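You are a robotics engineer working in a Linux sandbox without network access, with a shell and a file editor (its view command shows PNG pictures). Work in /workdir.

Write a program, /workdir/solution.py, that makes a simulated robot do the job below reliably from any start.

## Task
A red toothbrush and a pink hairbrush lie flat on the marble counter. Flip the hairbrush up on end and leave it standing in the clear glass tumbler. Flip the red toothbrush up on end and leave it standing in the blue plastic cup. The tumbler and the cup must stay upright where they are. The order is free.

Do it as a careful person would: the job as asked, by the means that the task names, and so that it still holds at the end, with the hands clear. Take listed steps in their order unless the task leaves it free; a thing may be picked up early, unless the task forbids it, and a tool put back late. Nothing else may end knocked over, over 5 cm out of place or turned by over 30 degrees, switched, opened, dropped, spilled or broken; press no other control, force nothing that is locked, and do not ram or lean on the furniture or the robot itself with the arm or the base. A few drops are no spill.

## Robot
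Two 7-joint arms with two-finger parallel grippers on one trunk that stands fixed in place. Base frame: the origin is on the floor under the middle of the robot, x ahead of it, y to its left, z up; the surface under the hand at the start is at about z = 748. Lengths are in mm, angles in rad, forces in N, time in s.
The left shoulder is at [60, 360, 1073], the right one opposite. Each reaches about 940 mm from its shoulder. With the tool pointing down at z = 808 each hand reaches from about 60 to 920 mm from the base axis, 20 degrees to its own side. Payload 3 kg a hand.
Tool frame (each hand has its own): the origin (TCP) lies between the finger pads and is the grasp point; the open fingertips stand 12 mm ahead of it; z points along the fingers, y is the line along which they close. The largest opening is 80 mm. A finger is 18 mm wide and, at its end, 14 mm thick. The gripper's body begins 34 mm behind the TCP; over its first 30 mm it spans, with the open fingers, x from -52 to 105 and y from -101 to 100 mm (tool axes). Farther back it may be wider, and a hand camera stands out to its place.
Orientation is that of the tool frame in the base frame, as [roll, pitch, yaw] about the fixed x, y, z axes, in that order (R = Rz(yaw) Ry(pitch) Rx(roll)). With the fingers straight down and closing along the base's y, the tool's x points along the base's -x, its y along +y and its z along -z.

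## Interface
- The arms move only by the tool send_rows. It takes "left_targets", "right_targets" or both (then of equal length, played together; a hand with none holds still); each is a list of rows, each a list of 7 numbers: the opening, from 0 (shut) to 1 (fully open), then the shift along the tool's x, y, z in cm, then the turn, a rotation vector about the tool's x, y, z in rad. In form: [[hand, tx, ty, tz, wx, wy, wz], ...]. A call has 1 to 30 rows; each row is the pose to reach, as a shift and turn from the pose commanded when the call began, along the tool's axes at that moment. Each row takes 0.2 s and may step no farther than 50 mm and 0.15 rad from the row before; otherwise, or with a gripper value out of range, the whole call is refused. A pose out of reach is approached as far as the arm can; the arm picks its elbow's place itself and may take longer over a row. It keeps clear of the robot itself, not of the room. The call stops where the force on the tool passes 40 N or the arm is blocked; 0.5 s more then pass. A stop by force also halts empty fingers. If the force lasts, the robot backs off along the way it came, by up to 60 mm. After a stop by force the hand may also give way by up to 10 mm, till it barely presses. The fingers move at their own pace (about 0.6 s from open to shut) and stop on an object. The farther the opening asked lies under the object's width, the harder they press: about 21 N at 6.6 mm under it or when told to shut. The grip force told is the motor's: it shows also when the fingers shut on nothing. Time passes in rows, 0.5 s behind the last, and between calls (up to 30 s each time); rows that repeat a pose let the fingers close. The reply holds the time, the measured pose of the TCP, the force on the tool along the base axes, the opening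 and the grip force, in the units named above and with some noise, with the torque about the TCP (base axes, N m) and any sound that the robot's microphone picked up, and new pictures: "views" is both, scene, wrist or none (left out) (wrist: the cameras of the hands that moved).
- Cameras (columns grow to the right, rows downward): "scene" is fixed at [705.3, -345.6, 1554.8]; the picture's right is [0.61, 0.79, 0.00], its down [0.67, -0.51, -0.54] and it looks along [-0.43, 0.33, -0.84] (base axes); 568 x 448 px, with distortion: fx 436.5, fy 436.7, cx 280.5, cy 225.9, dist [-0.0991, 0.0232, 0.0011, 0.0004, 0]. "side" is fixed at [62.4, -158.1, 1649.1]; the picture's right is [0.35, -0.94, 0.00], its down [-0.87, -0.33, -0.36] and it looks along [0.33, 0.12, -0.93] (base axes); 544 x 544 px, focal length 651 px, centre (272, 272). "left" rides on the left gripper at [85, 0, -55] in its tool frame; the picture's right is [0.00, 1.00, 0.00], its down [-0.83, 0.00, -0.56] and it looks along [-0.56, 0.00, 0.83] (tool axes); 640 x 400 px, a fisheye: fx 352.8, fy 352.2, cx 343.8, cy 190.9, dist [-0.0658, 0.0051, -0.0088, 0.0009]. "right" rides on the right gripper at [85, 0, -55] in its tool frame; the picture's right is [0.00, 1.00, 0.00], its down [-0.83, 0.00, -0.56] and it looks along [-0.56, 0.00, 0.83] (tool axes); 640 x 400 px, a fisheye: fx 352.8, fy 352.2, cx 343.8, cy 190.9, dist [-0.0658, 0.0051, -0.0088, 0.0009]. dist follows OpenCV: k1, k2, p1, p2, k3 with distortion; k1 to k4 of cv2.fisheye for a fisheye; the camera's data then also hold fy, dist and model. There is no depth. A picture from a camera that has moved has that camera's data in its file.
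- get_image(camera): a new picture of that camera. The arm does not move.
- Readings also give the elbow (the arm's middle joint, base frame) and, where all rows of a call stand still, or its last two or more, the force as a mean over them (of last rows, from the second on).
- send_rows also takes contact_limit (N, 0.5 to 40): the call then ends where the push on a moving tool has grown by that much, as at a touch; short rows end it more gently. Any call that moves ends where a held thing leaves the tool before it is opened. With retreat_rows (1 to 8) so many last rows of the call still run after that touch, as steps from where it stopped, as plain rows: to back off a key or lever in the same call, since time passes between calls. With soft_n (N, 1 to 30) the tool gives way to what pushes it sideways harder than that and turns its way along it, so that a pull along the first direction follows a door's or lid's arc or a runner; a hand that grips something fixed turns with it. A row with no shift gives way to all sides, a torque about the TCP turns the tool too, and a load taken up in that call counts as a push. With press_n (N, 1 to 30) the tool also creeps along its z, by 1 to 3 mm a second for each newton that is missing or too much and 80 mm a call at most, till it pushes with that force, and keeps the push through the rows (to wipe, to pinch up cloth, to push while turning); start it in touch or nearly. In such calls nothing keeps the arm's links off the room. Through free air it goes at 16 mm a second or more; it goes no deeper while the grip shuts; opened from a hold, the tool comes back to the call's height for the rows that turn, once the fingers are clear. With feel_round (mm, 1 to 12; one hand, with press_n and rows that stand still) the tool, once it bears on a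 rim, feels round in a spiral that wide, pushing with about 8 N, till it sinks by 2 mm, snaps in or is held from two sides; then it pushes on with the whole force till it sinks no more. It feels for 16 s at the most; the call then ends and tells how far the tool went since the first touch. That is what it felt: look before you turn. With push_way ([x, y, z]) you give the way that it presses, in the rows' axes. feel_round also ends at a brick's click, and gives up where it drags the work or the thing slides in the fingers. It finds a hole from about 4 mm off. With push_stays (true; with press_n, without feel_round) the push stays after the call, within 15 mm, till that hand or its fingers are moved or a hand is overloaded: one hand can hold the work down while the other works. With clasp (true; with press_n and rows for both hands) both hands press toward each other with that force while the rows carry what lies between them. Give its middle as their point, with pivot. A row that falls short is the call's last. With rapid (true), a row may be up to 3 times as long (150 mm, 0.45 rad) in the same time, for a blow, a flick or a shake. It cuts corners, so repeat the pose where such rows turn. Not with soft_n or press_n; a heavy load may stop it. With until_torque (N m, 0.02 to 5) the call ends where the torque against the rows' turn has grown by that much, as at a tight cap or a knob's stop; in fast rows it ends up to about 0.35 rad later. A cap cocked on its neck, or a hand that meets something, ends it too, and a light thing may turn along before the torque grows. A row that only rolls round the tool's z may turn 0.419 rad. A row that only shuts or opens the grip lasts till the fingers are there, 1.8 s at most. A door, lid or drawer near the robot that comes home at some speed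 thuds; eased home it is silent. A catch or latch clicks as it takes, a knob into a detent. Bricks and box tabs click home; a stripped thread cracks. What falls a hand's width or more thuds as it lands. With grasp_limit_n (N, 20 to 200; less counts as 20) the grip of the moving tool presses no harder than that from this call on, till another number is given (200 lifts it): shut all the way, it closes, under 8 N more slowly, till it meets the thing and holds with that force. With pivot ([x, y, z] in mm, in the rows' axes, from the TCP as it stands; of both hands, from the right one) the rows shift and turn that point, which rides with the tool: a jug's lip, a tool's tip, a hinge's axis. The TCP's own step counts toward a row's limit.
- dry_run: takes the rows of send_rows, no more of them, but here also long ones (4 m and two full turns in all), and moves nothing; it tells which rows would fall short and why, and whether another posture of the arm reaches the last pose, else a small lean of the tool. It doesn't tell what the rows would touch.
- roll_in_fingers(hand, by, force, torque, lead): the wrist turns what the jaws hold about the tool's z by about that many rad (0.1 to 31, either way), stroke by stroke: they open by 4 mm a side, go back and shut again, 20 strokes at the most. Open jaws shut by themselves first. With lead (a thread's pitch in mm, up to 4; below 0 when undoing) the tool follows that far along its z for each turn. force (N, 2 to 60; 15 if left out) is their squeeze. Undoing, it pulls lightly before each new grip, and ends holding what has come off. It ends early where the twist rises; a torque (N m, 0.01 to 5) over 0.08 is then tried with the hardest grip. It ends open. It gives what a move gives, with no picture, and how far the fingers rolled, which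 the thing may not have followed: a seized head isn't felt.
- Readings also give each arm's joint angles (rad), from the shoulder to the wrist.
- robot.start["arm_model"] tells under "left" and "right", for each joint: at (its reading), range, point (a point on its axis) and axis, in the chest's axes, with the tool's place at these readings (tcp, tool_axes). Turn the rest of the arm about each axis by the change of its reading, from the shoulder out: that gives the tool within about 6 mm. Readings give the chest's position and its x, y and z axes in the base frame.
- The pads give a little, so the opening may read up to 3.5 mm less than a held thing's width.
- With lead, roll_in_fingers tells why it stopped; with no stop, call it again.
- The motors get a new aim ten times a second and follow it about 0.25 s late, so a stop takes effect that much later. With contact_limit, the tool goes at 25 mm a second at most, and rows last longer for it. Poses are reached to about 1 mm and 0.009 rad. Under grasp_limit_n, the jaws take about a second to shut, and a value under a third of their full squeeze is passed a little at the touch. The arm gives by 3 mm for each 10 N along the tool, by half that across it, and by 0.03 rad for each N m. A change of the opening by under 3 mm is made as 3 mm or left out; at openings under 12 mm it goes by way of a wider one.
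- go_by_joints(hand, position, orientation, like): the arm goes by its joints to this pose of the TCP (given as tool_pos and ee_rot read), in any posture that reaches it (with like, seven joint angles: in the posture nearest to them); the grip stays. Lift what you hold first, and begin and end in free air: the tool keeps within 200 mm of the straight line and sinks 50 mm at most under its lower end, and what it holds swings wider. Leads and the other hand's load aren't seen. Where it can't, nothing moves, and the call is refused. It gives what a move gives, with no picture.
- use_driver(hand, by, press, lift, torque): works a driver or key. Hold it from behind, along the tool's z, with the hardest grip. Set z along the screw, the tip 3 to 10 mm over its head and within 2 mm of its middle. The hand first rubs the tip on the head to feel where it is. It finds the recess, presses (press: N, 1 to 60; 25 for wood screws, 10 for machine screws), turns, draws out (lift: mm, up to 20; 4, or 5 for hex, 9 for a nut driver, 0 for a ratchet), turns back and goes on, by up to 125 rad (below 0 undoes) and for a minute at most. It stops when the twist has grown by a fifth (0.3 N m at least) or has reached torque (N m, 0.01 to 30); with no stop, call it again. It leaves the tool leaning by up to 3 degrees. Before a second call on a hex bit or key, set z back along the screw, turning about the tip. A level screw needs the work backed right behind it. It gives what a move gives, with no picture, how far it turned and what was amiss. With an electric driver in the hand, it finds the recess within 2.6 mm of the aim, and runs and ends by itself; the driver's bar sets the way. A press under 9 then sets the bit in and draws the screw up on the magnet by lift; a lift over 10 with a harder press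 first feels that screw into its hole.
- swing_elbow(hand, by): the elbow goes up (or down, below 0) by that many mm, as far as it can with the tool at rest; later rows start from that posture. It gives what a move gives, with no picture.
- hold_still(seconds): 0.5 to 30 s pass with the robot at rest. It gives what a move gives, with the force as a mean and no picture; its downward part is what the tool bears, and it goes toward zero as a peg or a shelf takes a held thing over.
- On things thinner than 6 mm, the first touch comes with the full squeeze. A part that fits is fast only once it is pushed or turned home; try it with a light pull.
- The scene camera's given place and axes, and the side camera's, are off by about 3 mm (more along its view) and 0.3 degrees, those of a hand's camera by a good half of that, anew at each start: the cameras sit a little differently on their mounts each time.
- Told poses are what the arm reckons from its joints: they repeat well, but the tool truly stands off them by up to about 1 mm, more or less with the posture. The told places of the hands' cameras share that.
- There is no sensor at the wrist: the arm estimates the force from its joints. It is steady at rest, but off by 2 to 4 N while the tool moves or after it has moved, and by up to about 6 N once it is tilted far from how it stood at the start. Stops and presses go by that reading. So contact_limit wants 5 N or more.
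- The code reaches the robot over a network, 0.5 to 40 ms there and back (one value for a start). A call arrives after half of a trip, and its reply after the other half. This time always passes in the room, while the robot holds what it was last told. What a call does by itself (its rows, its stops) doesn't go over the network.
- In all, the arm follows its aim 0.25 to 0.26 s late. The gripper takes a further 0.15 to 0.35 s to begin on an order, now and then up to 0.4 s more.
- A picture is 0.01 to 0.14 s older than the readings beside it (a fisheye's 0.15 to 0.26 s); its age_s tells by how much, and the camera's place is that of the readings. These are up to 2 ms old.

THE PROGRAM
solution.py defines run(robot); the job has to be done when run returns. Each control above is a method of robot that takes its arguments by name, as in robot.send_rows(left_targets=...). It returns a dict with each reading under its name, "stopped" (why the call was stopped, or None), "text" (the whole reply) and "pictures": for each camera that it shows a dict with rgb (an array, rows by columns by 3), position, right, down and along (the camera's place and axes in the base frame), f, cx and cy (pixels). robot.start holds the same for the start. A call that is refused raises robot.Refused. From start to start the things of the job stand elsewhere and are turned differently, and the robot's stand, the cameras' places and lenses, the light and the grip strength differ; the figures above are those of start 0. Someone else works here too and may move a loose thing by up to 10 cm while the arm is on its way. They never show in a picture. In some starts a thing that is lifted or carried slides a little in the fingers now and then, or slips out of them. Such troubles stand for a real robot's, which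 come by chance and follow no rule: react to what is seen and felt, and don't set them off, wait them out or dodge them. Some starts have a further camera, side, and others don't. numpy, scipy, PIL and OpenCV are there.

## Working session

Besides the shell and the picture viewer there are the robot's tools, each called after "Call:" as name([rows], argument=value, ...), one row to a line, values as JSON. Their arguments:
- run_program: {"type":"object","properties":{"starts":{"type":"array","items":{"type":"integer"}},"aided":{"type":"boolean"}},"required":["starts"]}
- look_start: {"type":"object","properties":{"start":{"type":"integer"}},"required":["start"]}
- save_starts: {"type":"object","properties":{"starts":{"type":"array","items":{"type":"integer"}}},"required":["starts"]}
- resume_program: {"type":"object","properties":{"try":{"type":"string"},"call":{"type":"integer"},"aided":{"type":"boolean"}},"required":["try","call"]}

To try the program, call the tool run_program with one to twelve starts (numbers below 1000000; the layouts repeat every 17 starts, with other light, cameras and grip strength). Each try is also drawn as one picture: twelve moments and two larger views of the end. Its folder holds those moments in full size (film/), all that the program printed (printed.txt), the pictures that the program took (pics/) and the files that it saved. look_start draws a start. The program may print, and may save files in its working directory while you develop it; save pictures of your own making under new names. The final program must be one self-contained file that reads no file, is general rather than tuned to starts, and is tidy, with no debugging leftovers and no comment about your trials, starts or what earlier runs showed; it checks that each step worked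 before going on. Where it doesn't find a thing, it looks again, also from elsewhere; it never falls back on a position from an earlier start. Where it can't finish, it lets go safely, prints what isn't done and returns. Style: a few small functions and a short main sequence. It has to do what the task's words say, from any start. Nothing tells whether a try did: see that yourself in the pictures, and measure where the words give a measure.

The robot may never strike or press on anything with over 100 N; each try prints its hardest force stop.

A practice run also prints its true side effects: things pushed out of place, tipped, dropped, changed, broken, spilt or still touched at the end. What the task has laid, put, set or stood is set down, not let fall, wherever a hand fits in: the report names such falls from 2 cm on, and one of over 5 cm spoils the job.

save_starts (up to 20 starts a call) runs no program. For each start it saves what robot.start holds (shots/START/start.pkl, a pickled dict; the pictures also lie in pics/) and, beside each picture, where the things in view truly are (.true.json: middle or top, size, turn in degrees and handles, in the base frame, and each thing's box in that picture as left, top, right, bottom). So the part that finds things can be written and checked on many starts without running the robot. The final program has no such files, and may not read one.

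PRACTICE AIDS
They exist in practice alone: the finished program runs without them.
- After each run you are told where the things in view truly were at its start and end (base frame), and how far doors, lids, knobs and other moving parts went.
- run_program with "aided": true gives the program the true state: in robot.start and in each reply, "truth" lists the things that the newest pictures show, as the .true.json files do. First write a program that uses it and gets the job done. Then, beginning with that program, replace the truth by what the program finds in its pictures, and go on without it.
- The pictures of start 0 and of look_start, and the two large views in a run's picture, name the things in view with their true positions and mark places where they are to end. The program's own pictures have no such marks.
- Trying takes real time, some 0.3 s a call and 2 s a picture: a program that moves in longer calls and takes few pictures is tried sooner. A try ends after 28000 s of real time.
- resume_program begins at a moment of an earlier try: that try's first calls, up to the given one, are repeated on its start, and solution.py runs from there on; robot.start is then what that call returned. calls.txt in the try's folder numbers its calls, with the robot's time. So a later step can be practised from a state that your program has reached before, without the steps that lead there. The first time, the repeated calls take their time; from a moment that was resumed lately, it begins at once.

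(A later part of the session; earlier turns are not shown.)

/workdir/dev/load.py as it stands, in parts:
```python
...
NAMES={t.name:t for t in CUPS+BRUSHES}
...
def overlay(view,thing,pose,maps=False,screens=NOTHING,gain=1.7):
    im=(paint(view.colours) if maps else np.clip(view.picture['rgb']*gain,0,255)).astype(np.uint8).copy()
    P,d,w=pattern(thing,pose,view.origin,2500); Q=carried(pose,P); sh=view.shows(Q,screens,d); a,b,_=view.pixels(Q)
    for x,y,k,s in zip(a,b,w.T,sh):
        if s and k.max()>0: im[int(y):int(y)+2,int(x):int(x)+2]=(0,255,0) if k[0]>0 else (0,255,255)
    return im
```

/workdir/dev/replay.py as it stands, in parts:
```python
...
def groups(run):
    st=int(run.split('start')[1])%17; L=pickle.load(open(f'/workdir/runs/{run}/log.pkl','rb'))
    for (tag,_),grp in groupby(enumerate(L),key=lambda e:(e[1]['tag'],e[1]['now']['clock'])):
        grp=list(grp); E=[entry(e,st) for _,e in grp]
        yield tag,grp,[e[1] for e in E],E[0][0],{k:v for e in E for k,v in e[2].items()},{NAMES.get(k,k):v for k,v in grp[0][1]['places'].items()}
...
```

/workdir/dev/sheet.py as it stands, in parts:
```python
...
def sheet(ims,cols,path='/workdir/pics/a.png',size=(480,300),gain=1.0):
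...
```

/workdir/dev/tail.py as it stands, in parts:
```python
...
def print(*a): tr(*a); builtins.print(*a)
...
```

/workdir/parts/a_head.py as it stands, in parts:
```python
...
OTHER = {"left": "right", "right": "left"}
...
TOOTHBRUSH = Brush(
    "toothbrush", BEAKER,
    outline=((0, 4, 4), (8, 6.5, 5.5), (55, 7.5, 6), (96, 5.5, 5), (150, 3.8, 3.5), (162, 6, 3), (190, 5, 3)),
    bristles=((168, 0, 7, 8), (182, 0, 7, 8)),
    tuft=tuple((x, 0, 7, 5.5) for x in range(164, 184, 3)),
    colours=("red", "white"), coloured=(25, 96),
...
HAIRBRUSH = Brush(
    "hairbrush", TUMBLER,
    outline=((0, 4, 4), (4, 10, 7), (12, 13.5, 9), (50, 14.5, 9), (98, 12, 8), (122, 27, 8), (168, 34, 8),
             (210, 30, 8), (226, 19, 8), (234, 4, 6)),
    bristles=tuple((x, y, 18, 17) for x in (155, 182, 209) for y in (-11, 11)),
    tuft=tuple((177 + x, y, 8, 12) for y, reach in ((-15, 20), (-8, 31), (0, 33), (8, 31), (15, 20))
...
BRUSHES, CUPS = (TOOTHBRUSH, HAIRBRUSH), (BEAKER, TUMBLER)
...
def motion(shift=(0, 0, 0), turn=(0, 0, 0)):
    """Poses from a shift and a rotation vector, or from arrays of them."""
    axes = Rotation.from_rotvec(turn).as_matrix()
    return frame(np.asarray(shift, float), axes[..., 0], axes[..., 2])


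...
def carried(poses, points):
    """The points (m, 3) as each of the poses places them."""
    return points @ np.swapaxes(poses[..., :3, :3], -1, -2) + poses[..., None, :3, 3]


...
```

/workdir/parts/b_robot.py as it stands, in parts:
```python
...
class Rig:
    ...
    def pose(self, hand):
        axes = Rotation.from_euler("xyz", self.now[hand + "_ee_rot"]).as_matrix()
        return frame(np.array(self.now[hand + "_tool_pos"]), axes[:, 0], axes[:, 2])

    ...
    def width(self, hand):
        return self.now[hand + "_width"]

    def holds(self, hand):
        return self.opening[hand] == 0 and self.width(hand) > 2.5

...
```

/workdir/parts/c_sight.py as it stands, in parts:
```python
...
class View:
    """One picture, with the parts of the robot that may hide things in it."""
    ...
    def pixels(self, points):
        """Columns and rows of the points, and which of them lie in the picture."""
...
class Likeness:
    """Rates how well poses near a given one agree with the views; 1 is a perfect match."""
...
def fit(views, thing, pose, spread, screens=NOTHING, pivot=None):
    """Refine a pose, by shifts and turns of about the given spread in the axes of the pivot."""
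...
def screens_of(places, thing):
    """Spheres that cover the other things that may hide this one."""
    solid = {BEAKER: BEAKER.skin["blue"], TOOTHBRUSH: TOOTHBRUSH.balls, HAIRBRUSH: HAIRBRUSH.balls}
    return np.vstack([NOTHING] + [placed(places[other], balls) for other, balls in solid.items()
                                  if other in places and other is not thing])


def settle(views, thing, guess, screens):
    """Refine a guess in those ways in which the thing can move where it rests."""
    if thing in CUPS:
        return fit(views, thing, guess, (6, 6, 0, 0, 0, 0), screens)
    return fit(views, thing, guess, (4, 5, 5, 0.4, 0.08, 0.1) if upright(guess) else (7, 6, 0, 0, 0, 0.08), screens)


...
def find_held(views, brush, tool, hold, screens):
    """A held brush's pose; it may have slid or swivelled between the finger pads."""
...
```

```bash
cd /workdir && export OMP_NUM_THREADS=1 OPENBLAS_NUM_THREADS=1; cat > dev/heldtest.py <<'E'
__name__='x'
exec(open('/workdir/dev/replay.py').read())
def exact(t,b):
    """true pose from the box's middle and the handle point"""
    c=np.array(t['centre']); h=np.array(t['handles'][0]); return c,h
rows={b:[] for b in BRUSHES}
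for run in sys.argv[1:]:
    run=os.path.basename(run); out=[]; first=None
    for tag,grp,views,rig,pl,places in groups(run):
        if tag=='pick': first=None
        if tag=='insert' and 'hold' in grp[-1][1]:
            e=grp[-1][1]; h=min(OTHER,key=rig.width); b=TOOTHBRUSH if rig.width(h)<30 else HAIRBRUSH; tool=rig.pose(h)
            if first is None: first=prev=e['hold']
            T=[t for _,g in grp for t in g['truth'] if t['name']==b.name and t['tilt']>50 and t['centre'][2]!=846]
            if not T: continue
            c,hp=exact(T[-1],b); places[b]=tool@prev
            hd=find_held(views,b,tool,prev,screens_of(places,b)); prev=np.linalg.inv(tool)@hd.pose
            r=[]
            for P in (tool@first,hd.pose):
                inv=np.linalg.inv(P); r+=list(carried(inv,hp[None])[0])+list(carried(inv,c[None])[0])
            rows[b].append(r); print(run[4:],b.name[0],'m%.2f'%hd.match,np.array(r).round().astype(int))
for b in BRUSHES: print(b.name,'\n',np.mean(rows[b],0),'\n',np.std(rows[b],0))
E
python dev/heldtest.py runs/013_* runs/014_start{1,2,4,5} > /tmp/a.txt & python dev/heldtest.py runs/014_start{6,7,9,10,11,12,14,15} > /tmp/b.txt; wait; grep -h ' t m' /tmp/a.txt /tmp/b.txt;  grep -h ' h m' /tmp/a.txt /tmp/b.txt; tail -qn 6 /tmp/a.txt /tmp/b.txt
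```

```text
start0 t m0.72 [57  1  1 95  0  5 57 -1  0 94 -1  4]
start0 t m0.64 [57  1  1 95  1  5 57 -1 -1 95 -1  5]
start16 t m0.72 [53  0 -1 91  0  3 52 -1  2 90  0  5]
start16 t m0.64 [53  0 -1 91  1  3 51 -1  3 89  0  5]
start3 t m0.58 [61  0 -1 99  0  3 56  1 -2 95  0  2]
start3 t m0.69 [61  0 -1 98 -1  3 53  0 -1 91 -1  3]
start8 t m0.66 [57  0  0 95  0  4 58  0  0 96  0  3]
start8 t m0.71 [57  0  0 95  0  3 57 -1  0 95 -1  2]
start1 t m0.62 [ 62   0  -1 100   1   3  60  -2  -1  97  -1   3]
start1 t m0.69 [ 62   0  -1 100   0   3  57  -4   1  95  -3   4]
start2 t m0.57 [ 60  -1 -12  97   0  -4  58  -4   0  96  -2   3]
start2 t m0.62 [ 60  -1 -13  97   0  -4  58  -4   0  96  -2   3]
start4 t m0.50 [55 -1 -1 92  0  3 55 -1  0 92  0  4]
start4 t m0.56 [55  0 -1 93  0  3 54  2  0 92  1  3]
start5 t m0.74 [ 63   0  -1 101   0   4  61   2  -1  98   1   3]
start5 t m0.65 [ 63   0   0 101   1   4  59   2  -1  96   2   4]
start6 t m0.72 [60 -2 -2 99 -1  3 61 -1 -2 99  0  3]
start6 t m0.69 [ 61  -2  -1  98  -1   3  62  -1   0 100  -1   2]
start7 t m0.61 [46 -1  0 84 -1  3 53  0  2 91 -1  5]
start7 t m0.61 [46  0 -1 84 -1  3 51  3  2 88  1  7]
start9 t m0.77 [57  1 -5 95  0  2 59  0  2 97  0  6]
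start9 t m0.65 [ 58   2 -10  94   0   0  56   0   4  94   0   7]
start10 t m0.72 [57 -1  0 94  0  4 57 -2  0 95 -1  5]
start10 t m0.60 [55  0 -1 93  0  4 47 -1 -1 84 -1  5]
start10 t m0.71 [55 -1  0 93 -1  4 56 -3  0 94 -2  5]
start10 t m0.63 [55 -1  0 94  0  4 49 -2  1 88 -2  6]
start11 t m0.67 [58 -1 -1 96 -1  3 55 -1 -3 93 -1  2]
start11 t m0.70 [59  0 -1 97 -1  4 55 -2 -2 93 -2  2]
start12 t m0.65 [57  2 -5 94  1  1 56  1  1 94  1  4]
start12 t m0.65 [57  0 -5 95  0  1 57  1  1 95  1  3]
start14 t m0.66 [51  0  1 88  0  5 52  1  1 90  0  5]
start14 t m0.60 [50  0  1 88  0  5 48  2  4 86  1  5]
start14 t m0.66 [51 -1  1 88  0  5 49  2  2 87  1  5]
start14 t m0.58 [51  0  0 89  0  5 49  2  6 87  1  6]
start15 t m0.69 [53  0 -2 91  1  3 54  1  1 92  1  6]
start15 t m0.68 [53  0 -2 92  1  3 54  0  2 93  1  6]
start0 h m0.63 [ 42   3  -1 113   3  10  40   5  11 112   4  16]
start0 h m0.60 [ 46   0   0 116   0  11  46  -2   2 117  -1  12]
start0 h m0.64 [ 47  -1   0 117   0  11  46  -3   3 116  -2  11]
start16 h m0.68 [ 48  -7  -8 117  -4   7  46  -5  -2 116  -3   9]
start16 h m0.67 [ 48  -7  -7 117  -4   7  46  -5  -1 116  -3  10]
start3 h m0.76 [ 47  -1   0 118   0  11  47   0   1 117   0  12]
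start3 h m0.75 [ 47  -2   0 118   0  11  46   1   1 116   1  13]
start8 h m0.74 [ 45  -1   0 115   0  11  44  -1   5 114   0  13]
start8 h m0.72 [ 46  -1   0 117   0  11  43  -2   0 113  -1  12]
start1 h m0.78 [ 45  -2   0 116   0  11  46  -1   2 116   0  13]
start1 h m0.79 [ 45  -3   0 116  -1  11  45  -1   1 116  -1  12]
start2 h m0.75 [ 43   2  -7 113   1   7  44   2   3 115   1  12]
start2 h m0.75 [ 43   2  -8 113   1   8  45   3   2 115   2  13]
start4 h m0.72 [ 44  -1   0 115   0  11  46   2   4 116   1  13]
start4 h m0.66 [ 45  -2   0 115   1  11  46   4   1 117   2  12]
start5 h m0.66 [ 44   9 -15 113   4   3  46   8  -2 117   4   9]
start5 h m0.67 [ 45  10 -15 113   4   4  47   8  -2 117   4  10]
start6 h m0.73 [ 43  -2   1 114  -1  12  44  -1   0 114   0  11]
start6 h m0.72 [ 43  -1   0 113   0  12  43   0  -1 113   0  11]
start6 h m0.72 [ 43  -2   4 114   0  13  43   1  -1 113   1  11]
start6 h m0.72 [ 43  -2   3 114  -1  13  43   2   0 113   1  11]
start7 h m0.81 [ 45   0   0 115   0  12  48   0   1 118   0  13]
start7 h m0.78 [ 45  -1   0 115  -1  11  48   0  -1 118  -1  11]
start9 h m0.66 [ 39  -4  -3 109  -1  10  43   0   3 113   1  14]
start9 h m0.70 [ 40  -5  -3 110  -2   9  46   0   3 116   0  14]
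start10 h m0.67 [ 40 -12 -14 108  -5   5  46 -12  -3 116  -5  10]
start10 h m0.71 [ 40 -12 -15 108  -5   5  47 -12  -1 117  -5  11]
start11 h m0.68 [ 45   1   1 115   1  12  45   0  -2 115   1   9]
start11 h m0.67 [ 46   1   1 116   2  12  45   0  -2 115   0   8]
start12 h m0.64 [ 43  10  -8 113   4   7  45   9   4 116   4  13]
start12 h m0.63 [ 44  10  -8 113   4   8  43   8   4 114   4  14]
start14 h m0.69 [ 40   0   0 110   1  11  41  -1   1 111   0  11]
start14 h m0.70 [ 40   0   0 110   1  12  40  -2   0 110  -1  11]
start15 h m0.66 [ 41   1   0 111   1  11  44   1   0 114   1  11]
start15 h m0.66 [ 42   1   0 112   1  11  44  -2   3 114  -1  13]
toothbrush 
 [58.55 -0.02 -1.94 96.35  0.13  2.61 56.33 -0.76 -0.25 94.23 -0.57  3.58] 
 [3.3  0.59 4.04 3.3  0.35 2.5  2.66 1.96 1.16 2.65 1.28 0.85]
hairbrush 
 [ 45.26  -0.12  -3.59 115.25   0.2    9.17  45.17   0.86   1.74 115.64   0.38  11.92] 
 [1.7  4.28 5.18 1.77 1.96 2.51 1.64 3.73 3.08 1.36 2.09 1.7 ]
toothbrush 
 [54.49 -0.21 -1.66 92.34 -0.13  3.21 53.96  0.01  1.01 91.94 -0.11  4.75] 
 [4.17 0.85 2.56 4.17 0.64 1.35 4.2  1.56 2.08 4.27 1.16 1.59]
hairbrush 
 [ 42.39  -0.94  -2.22 112.24  -0.04  10.19  44.3   -0.32   0.49 114.46  -0.04  11.46] 
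 [2.06 5.28 5.2  2.38 2.28 2.41 2.05 4.98 2.14 1.96 2.27 1.62]
```

```bash
cd /workdir && export OMP_NUM_THREADS=1 OPENBLAS_NUM_THREADS=1; cat > dev/aimtest.py <<'E'
__name__='x'
exec(open('/workdir/dev/replay.py').read())
rows={b:[] for b in BRUSHES}
for run in sys.argv[1:]:
    run=os.path.basename(run); r=[]
    for tag,grp,views,rig,pl,places in groups(run):
        if tag!='pick': r=[]; continue
        h=grp[0][1]['cam']; b=TOOTHBRUSH if rig.width(h)<50 else HAIRBRUSH
        if b not in pl: continue
        def e(P): return [(np.linalg.inv(pl[b])@P@[b.holds[0],0,0,1])[k]-(b.holds[0],0)[k] for k in(0,1)]
        if not r: r=e(places[b]); cur=places[b]
        s=settle(views,b,cur,screens_of(places,b)); r+=e(s.pose); cur=s.pose
        if len(r)==6 and np.abs(r).max()<20:
            T=rig.pose(h); rows[b].append(r); print(run[4:],h[0],b.name[0],'side %d tilt %.0f m%.2f'%(np.sign(T[:3,0]@cur[:3,0]),np.degrees(np.arccos(min(1,-T[2,2]))),s.match),np.array(r).round().astype(int))
for b in BRUSHES: print(b.name,'\n',np.mean(rows[b],0),'\n',np.std(rows[b],0))
E
python dev/aimtest.py runs/013_* runs/014_start{1,2,4,5} > /tmp/a.txt & python dev/aimtest.py runs/014_start{6,7,9,10,11,12,14,15} > /tmp/b.txt; wait; grep -h ' t side' /tmp/a.txt /tmp/b.txt;  tail -qn 6 /tmp/a.txt /tmp/b.txt
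```

```text
start0 l t side 1 tilt 10 m0.84 [-1 -1  4 -3  4 -4]
start0 l t side -1 tilt 10 m0.94 [-1  1 -3  2 -1  2]
start16 r t side -1 tilt 0 m0.89 [-2 -3  0 -2 -2 -2]
start16 r t side 1 tilt 20 m0.74 [ 0 -1  2  2  4  0]
start3 l t side 1 tilt 20 m0.91 [-1 -2  0  0 -3  1]
start8 l t side -1 tilt 10 m0.94 [ 3 -1 -1 -1  0  0]
start1 r t side 1 tilt 20 m0.79 [-1 -1  0  1 -5  1]
start2 r t side 1 tilt 10 m0.90 [1 2 0 2 1 1]
start2 l t side 1 tilt 20 m0.84 [ 2  2 -1 -1 -5 -1]
start2 l t side 1 tilt 20 m0.86 [ 1  2 -2 -1 -4 -1]
start2 r t side 1 tilt 10 m0.82 [ 1  3  0  3 -2  1]
start4 l t side 1 tilt 20 m0.88 [ 4  3  2 -1  2  0]
start4 l t side -1 tilt 10 m0.85 [ 4  0 -3 -1 -6 -1]
start5 r t side 1 tilt 30 m0.80 [ 0 -4  1  1 -6  0]
start6 l t side 1 tilt 10 m0.91 [ 2 -2  0  0 -3  1]
start7 r t side 1 tilt 30 m0.73 [ 1 -4  5  1 12  1]
start9 l t side 1 tilt 10 m0.64 [-3 -3  1  1  0  0]
start10 l t side -1 tilt 0 m0.91 [ 2 -1  1  0  1  1]
start11 l t side 1 tilt 10 m0.70 [ 1  0  2 -5  3 -9]
start11 r t side 1 tilt 20 m0.32 [ 0  2 -1  2 -9  6]
start12 l t side -1 tilt 0 m0.94 [ 3  2  0  2 -1  2]
start12 l t side -1 tilt 10 m0.93 [2 2 0 1 0 1]
start12 l t side 1 tilt 10 m0.76 [ 2  2 -2 -2  1 -2]
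start14 l t side 1 tilt 10 m0.71 [-3  1  4 -1  6 -1]
start15 l t side 1 tilt 20 m0.88 [-2  0  1 -1  3 -1]
toothbrush 
 [ 0.69  0.09 -0.16  0.17 -1.73 -0.03] 
 [1.85 2.04 1.97 1.69 3.47 1.46]
hairbrush 
 [ 0.65  0.76  0.85  0.2   1.67 -0.13] 
 [1.41 0.54 1.2  1.55 1.58 1.35]
toothbrush 
 [ 0.53 -0.11  0.97 -0.21  1.14 -0.14] 
 [2.08 2.16 1.95 1.99 4.89 3.48]
hairbrush 
 [ 1.12 -0.03  1.13 -1.22  3.14 -1.73] 
 [1.64 1.48 1.23 1.09 1.67 1.18]
```

```bash
cd /workdir && export OMP_NUM_THREADS=1 OPENBLAS_NUM_THREADS=1; cat > dev/t.py <<'E'
__name__='x'
exec(open('/workdir/dev/replay.py').read())
ims=[]
for run,want in (('014_start14',(0,1)),('014_start10',(1,))):
  n=-1
  for tag,grp,views,rig,pl,places in groups(run):
    if tag=='insert' and 'hold' in grp[-1][1]:
        n+=1
        if n not in want: continue
        e=grp[-1][1]; b=TOOTHBRUSH; sc=screens_of(places,b); h=min(OTHER,key=rig.width)
        for v,(_,g) in zip(views,grp):
            if g['cam'] not in OTHER: continue
            l=Likeness([v],b,e['held'],sc); print(run,n,g['cam'],g['cam']==h,'%.2f w%.2f'%(l(e['held'][None])[0],l.total))
            u,w,_=v.pixels(carried(e['held'],np.array([[130. if g['cam']==h else 95,0,0]]))); r=170 if g['cam']==h else 110
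            M=np.array([[160/r,0,160-u[0]*160/r],[0,160/r,160-w[0]*160/r]],np.float32)
            for im in (np.clip(v.picture['rgb']*1.5,0,255).astype(np.uint8),overlay(v,b,e['held'],True,sc)):
                ims.append(cv2.warpAffine(im,M,(320,320),flags=cv2.INTER_LINEAR))
sheet(ims,4,size=(320,320))
E
python dev/t.py
```

```text
014_start14 0 left True 0.72 w1.19
014_start14 0 right False 0.65 w0.80
014_start14 1 left True 0.79 w1.21
014_start14 1 right False 0.39 w0.64
014_start10 1 left True 0.64 w1.07
014_start10 1 right False 0.47 w0.44
```

View /workdir/pics/a.png

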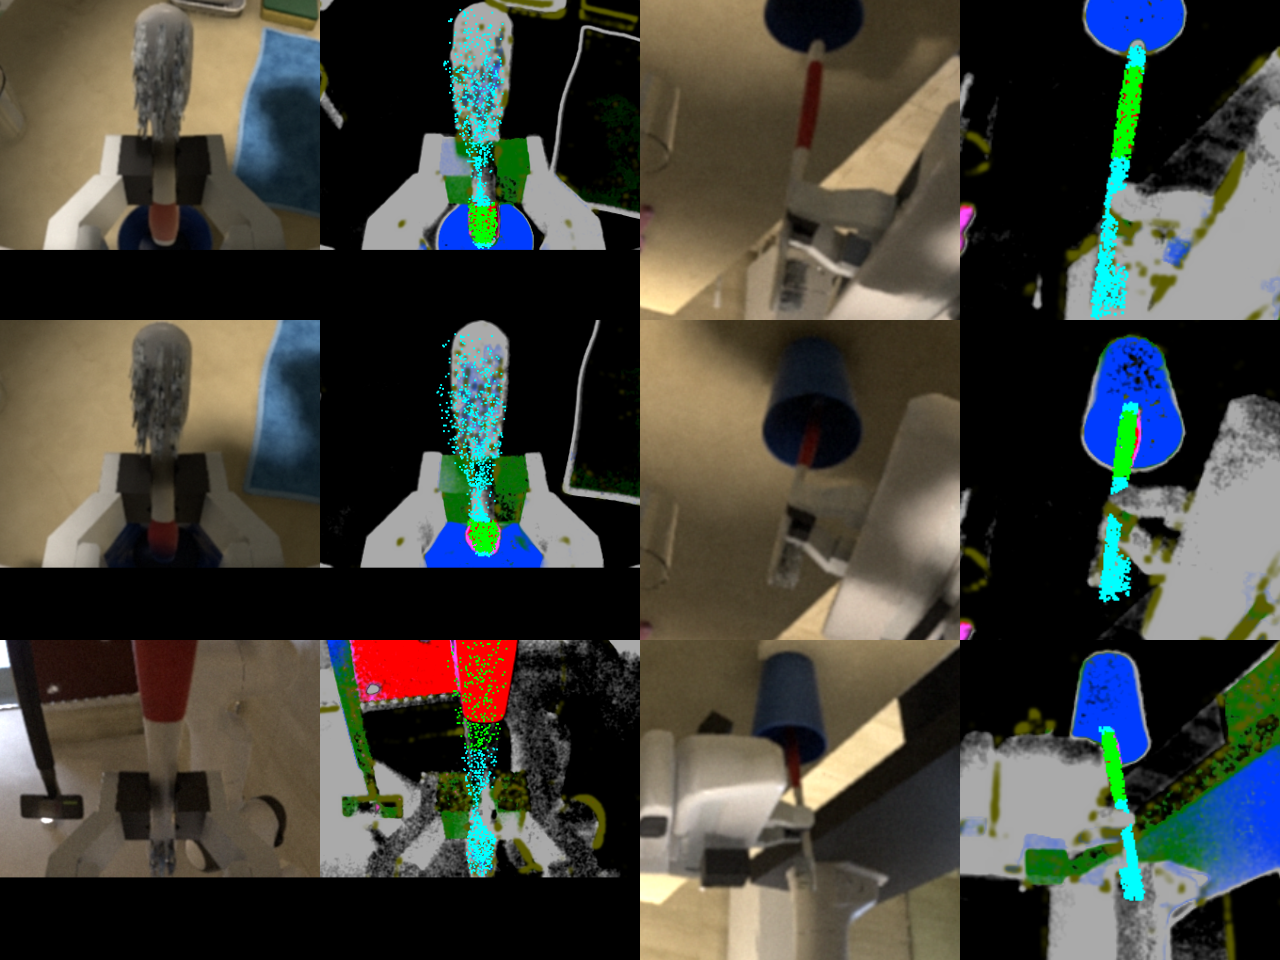

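```bash
cd /workdir && export OMP_NUM_THREADS=1 OPENBLAS_NUM_THREADS=1; cat > dev/heldtest.py <<'E'
__name__='x'
exec(open('/workdir/dev/replay.py').read())
b=NAMES[sys.argv[1]]; IDEAL=np.array((57,0,-1,95,0,3.5) if b is TOOTHBRUSH else (46.5,0,0,117,0,11))
cases=[]
for run in sorted(glob.glob('runs/01[34]_*')):
    run=os.path.basename(run); first=None
    for tag,grp,views,rig,pl,places in groups(run):
        if tag=='pick': first=None
        if tag=='insert' and 'hold' in grp[-1][1]:
            e=grp[-1][1]; h=min(OTHER,key=rig.width); tool=rig.pose(h)
            if (rig.width(h)<30)!=(b is TOOTHBRUSH): continue
            T=[t for _,g in grp for t in g['truth'] if t['name']==b.name and t['tilt']>50 and t['centre'][2]!=846]
            if not T: continue
            pts=np.array([T[-1]['handles'][0],T[-1]['centre']]); new=first is None
            if new: first=e['hold']@motion((carried(np.linalg.inv(tool@e['hold']),pts)[1,0]-IDEAL[3]+(2 if len(cases)%4<2 else -2),0,0))
            for v in views: v.colours={k:v.colours[k] for k in b.skin}
            cases.append((run,new,first,views,tool,screens_of(places,b),pts))
def trial(near,spread,verbose=False):
    View.weight=lambda s,p:(lambda d:np.minimum(d/near,1)**2/(1+(d/300)**2))(np.linalg.norm(p-s.origin,axis=-1))
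    E=[];M=[]
    for run,new,first,views,tool,sc,pts in cases:
        if new: prev=first
        S=[]
        for sw in (0,0.25,-0.25):
            S.append(fit(views,b,tool@motion(turn=(0,sw,0))@prev,spread,sc,tool))
            if S[0].match>0.55: break
        s=max(S,key=lambda s:s.evidence); prev=np.linalg.inv(tool)@s.pose
        r=carried(np.linalg.inv(s.pose),pts).ravel()-IDEAL; butt=r[:3]+(r[:3]-r[3:])*(0 if b is TOOTHBRUSH else 0.66); butt[1:]*=1.7 if b is TOOTHBRUSH else 1
        E.append(butt); M.append((s.match,s.evidence))
        if verbose: print(run,new,'%.2f'%s.match,butt.round())
    E=np.array(E); print(near,spread,'rms',np.sqrt((E**2).mean(0)),'max',np.abs(E).max(0),'match min %.2f mean %.2f ev min %.2f'%(np.min(M,0)[0],np.mean(M,0)[0],np.min(M,0)[1]),flush=True)
exec(sys.argv[2])
E
python dev/heldtest.py toothbrush "
for near in (1,250,350):
  for sp in ((5,0.7,2.5,0.06,0.08,0.015),(2,0.7,1.5,0.06,0.08,0.015),(2,1,1.5,0.06,0.08,0.05)): trial(near,sp)" > /tmp/a.txt & python dev/heldtest.py hairbrush "
for near in (1,250,350):
  for sp in ((5,0.7,2.5,0.06,0.08,0.015),(2,1,1.5,0.06,0.08,0.05),(3,1.5,2.5,0.06,0.08,0.08)): trial(near,sp)" > /tmp/b.txt; wait; cat /tmp/a.txt /tmp/b.txt
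```

```text
1 (5, 0.7, 2.5, 0.06, 0.08, 0.015) rms [3.46 2.97 3.87] max [7.99 7.64 9.36] match min 0.50 mean 0.66 ev min 0.46
1 (2, 0.7, 1.5, 0.06, 0.08, 0.015) rms [2.03 3.1  3.99] max [5.25 7.39 9.3 ] match min 0.50 mean 0.65 ev min 0.46
1 (2, 1, 1.5, 0.06, 0.08, 0.05) rms [2.31 3.04 3.83] max [5.08 7.94 9.28] match min 0.50 mean 0.66 ev min 0.45
250 (5, 0.7, 2.5, 0.06, 0.08, 0.015) rms [4.06 3.03 3.24] max [ 9.35 10.55  7.25] match min 0.48 mean 0.62 ev min 0.16
250 (2, 0.7, 1.5, 0.06, 0.08, 0.015) rms [2.54 2.44 3.16] max [6.43 6.42 7.36] match min 0.48 mean 0.61 ev min 0.17
250 (2, 1, 1.5, 0.06, 0.08, 0.05) rms [2.34 3.03 3.27] max [5.03 9.72 7.63] match min 0.48 mean 0.62 ev min 0.17
350 (5, 0.7, 2.5, 0.06, 0.08, 0.015) rms [4.   2.63 3.11] max [10.16  6.2   6.84] match min 0.46 mean 0.61 ev min 0.14
350 (2, 0.7, 1.5, 0.06, 0.08, 0.015) rms [2.53 2.53 3.01] max [6.41 6.24 7.02] match min 0.46 mean 0.60 ev min 0.14
350 (2, 1, 1.5, 0.06, 0.08, 0.05) rms [2.69 5.04 3.14] max [ 6.56 24.96  7.28] match min 0.46 mean 0.61 ev min 0.14
1 (5, 0.7, 2.5, 0.06, 0.08, 0.015) rms [2.48 5.9  3.2 ] max [ 7.57 14.33  9.72] match min 0.59 mean 0.70 ev min 0.49
1 (2, 1, 1.5, 0.06, 0.08, 0.05) rms [2.17 5.88 4.47] max [ 7.14 12.36 15.11] match min 0.61 mean 0.71 ev min 0.51
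1 (3, 1.5, 2.5, 0.06, 0.08, 0.08) rms [2.43 6.33 5.23] max [ 7.6  11.55 15.26] match min 0.62 mean 0.71 ev min 0.51
250 (5, 0.7, 2.5, 0.06, 0.08, 0.015) rms [2.35 5.91 3.33] max [ 4.78 16.58  8.03] match min 0.54 mean 0.67 ev min 0.23
250 (2, 1, 1.5, 0.06, 0.08, 0.05) rms [1.99 6.7  4.24] max [ 5.09 16.86 11.59] match min 0.54 mean 0.67 ev min 0.24
250 (3, 1.5, 2.5, 0.06, 0.08, 0.08) rms [2.4  7.73 4.04] max [ 7.31 19.18 11.92] match min 0.55 mean 0.67 ev min 0.24
350 (5, 0.7, 2.5, 0.06, 0.08, 0.015) rms [2.79 5.65 3.61] max [ 8.97 14.2  10.31] match min 0.52 mean 0.66 ev min 0.20
350 (2, 1, 1.5, 0.06, 0.08, 0.05) rms [1.97 6.58 4.23] max [ 5.96 16.67 12.72] match min 0.53 mean 0.66 ev min 0.20
350 (3, 1.5, 2.5, 0.06, 0.08, 0.08) rms [2.68 6.57 4.7 ] max [ 7.89 16.48 14.06] match min 0.53 mean 0.67 ev min 0.20
```

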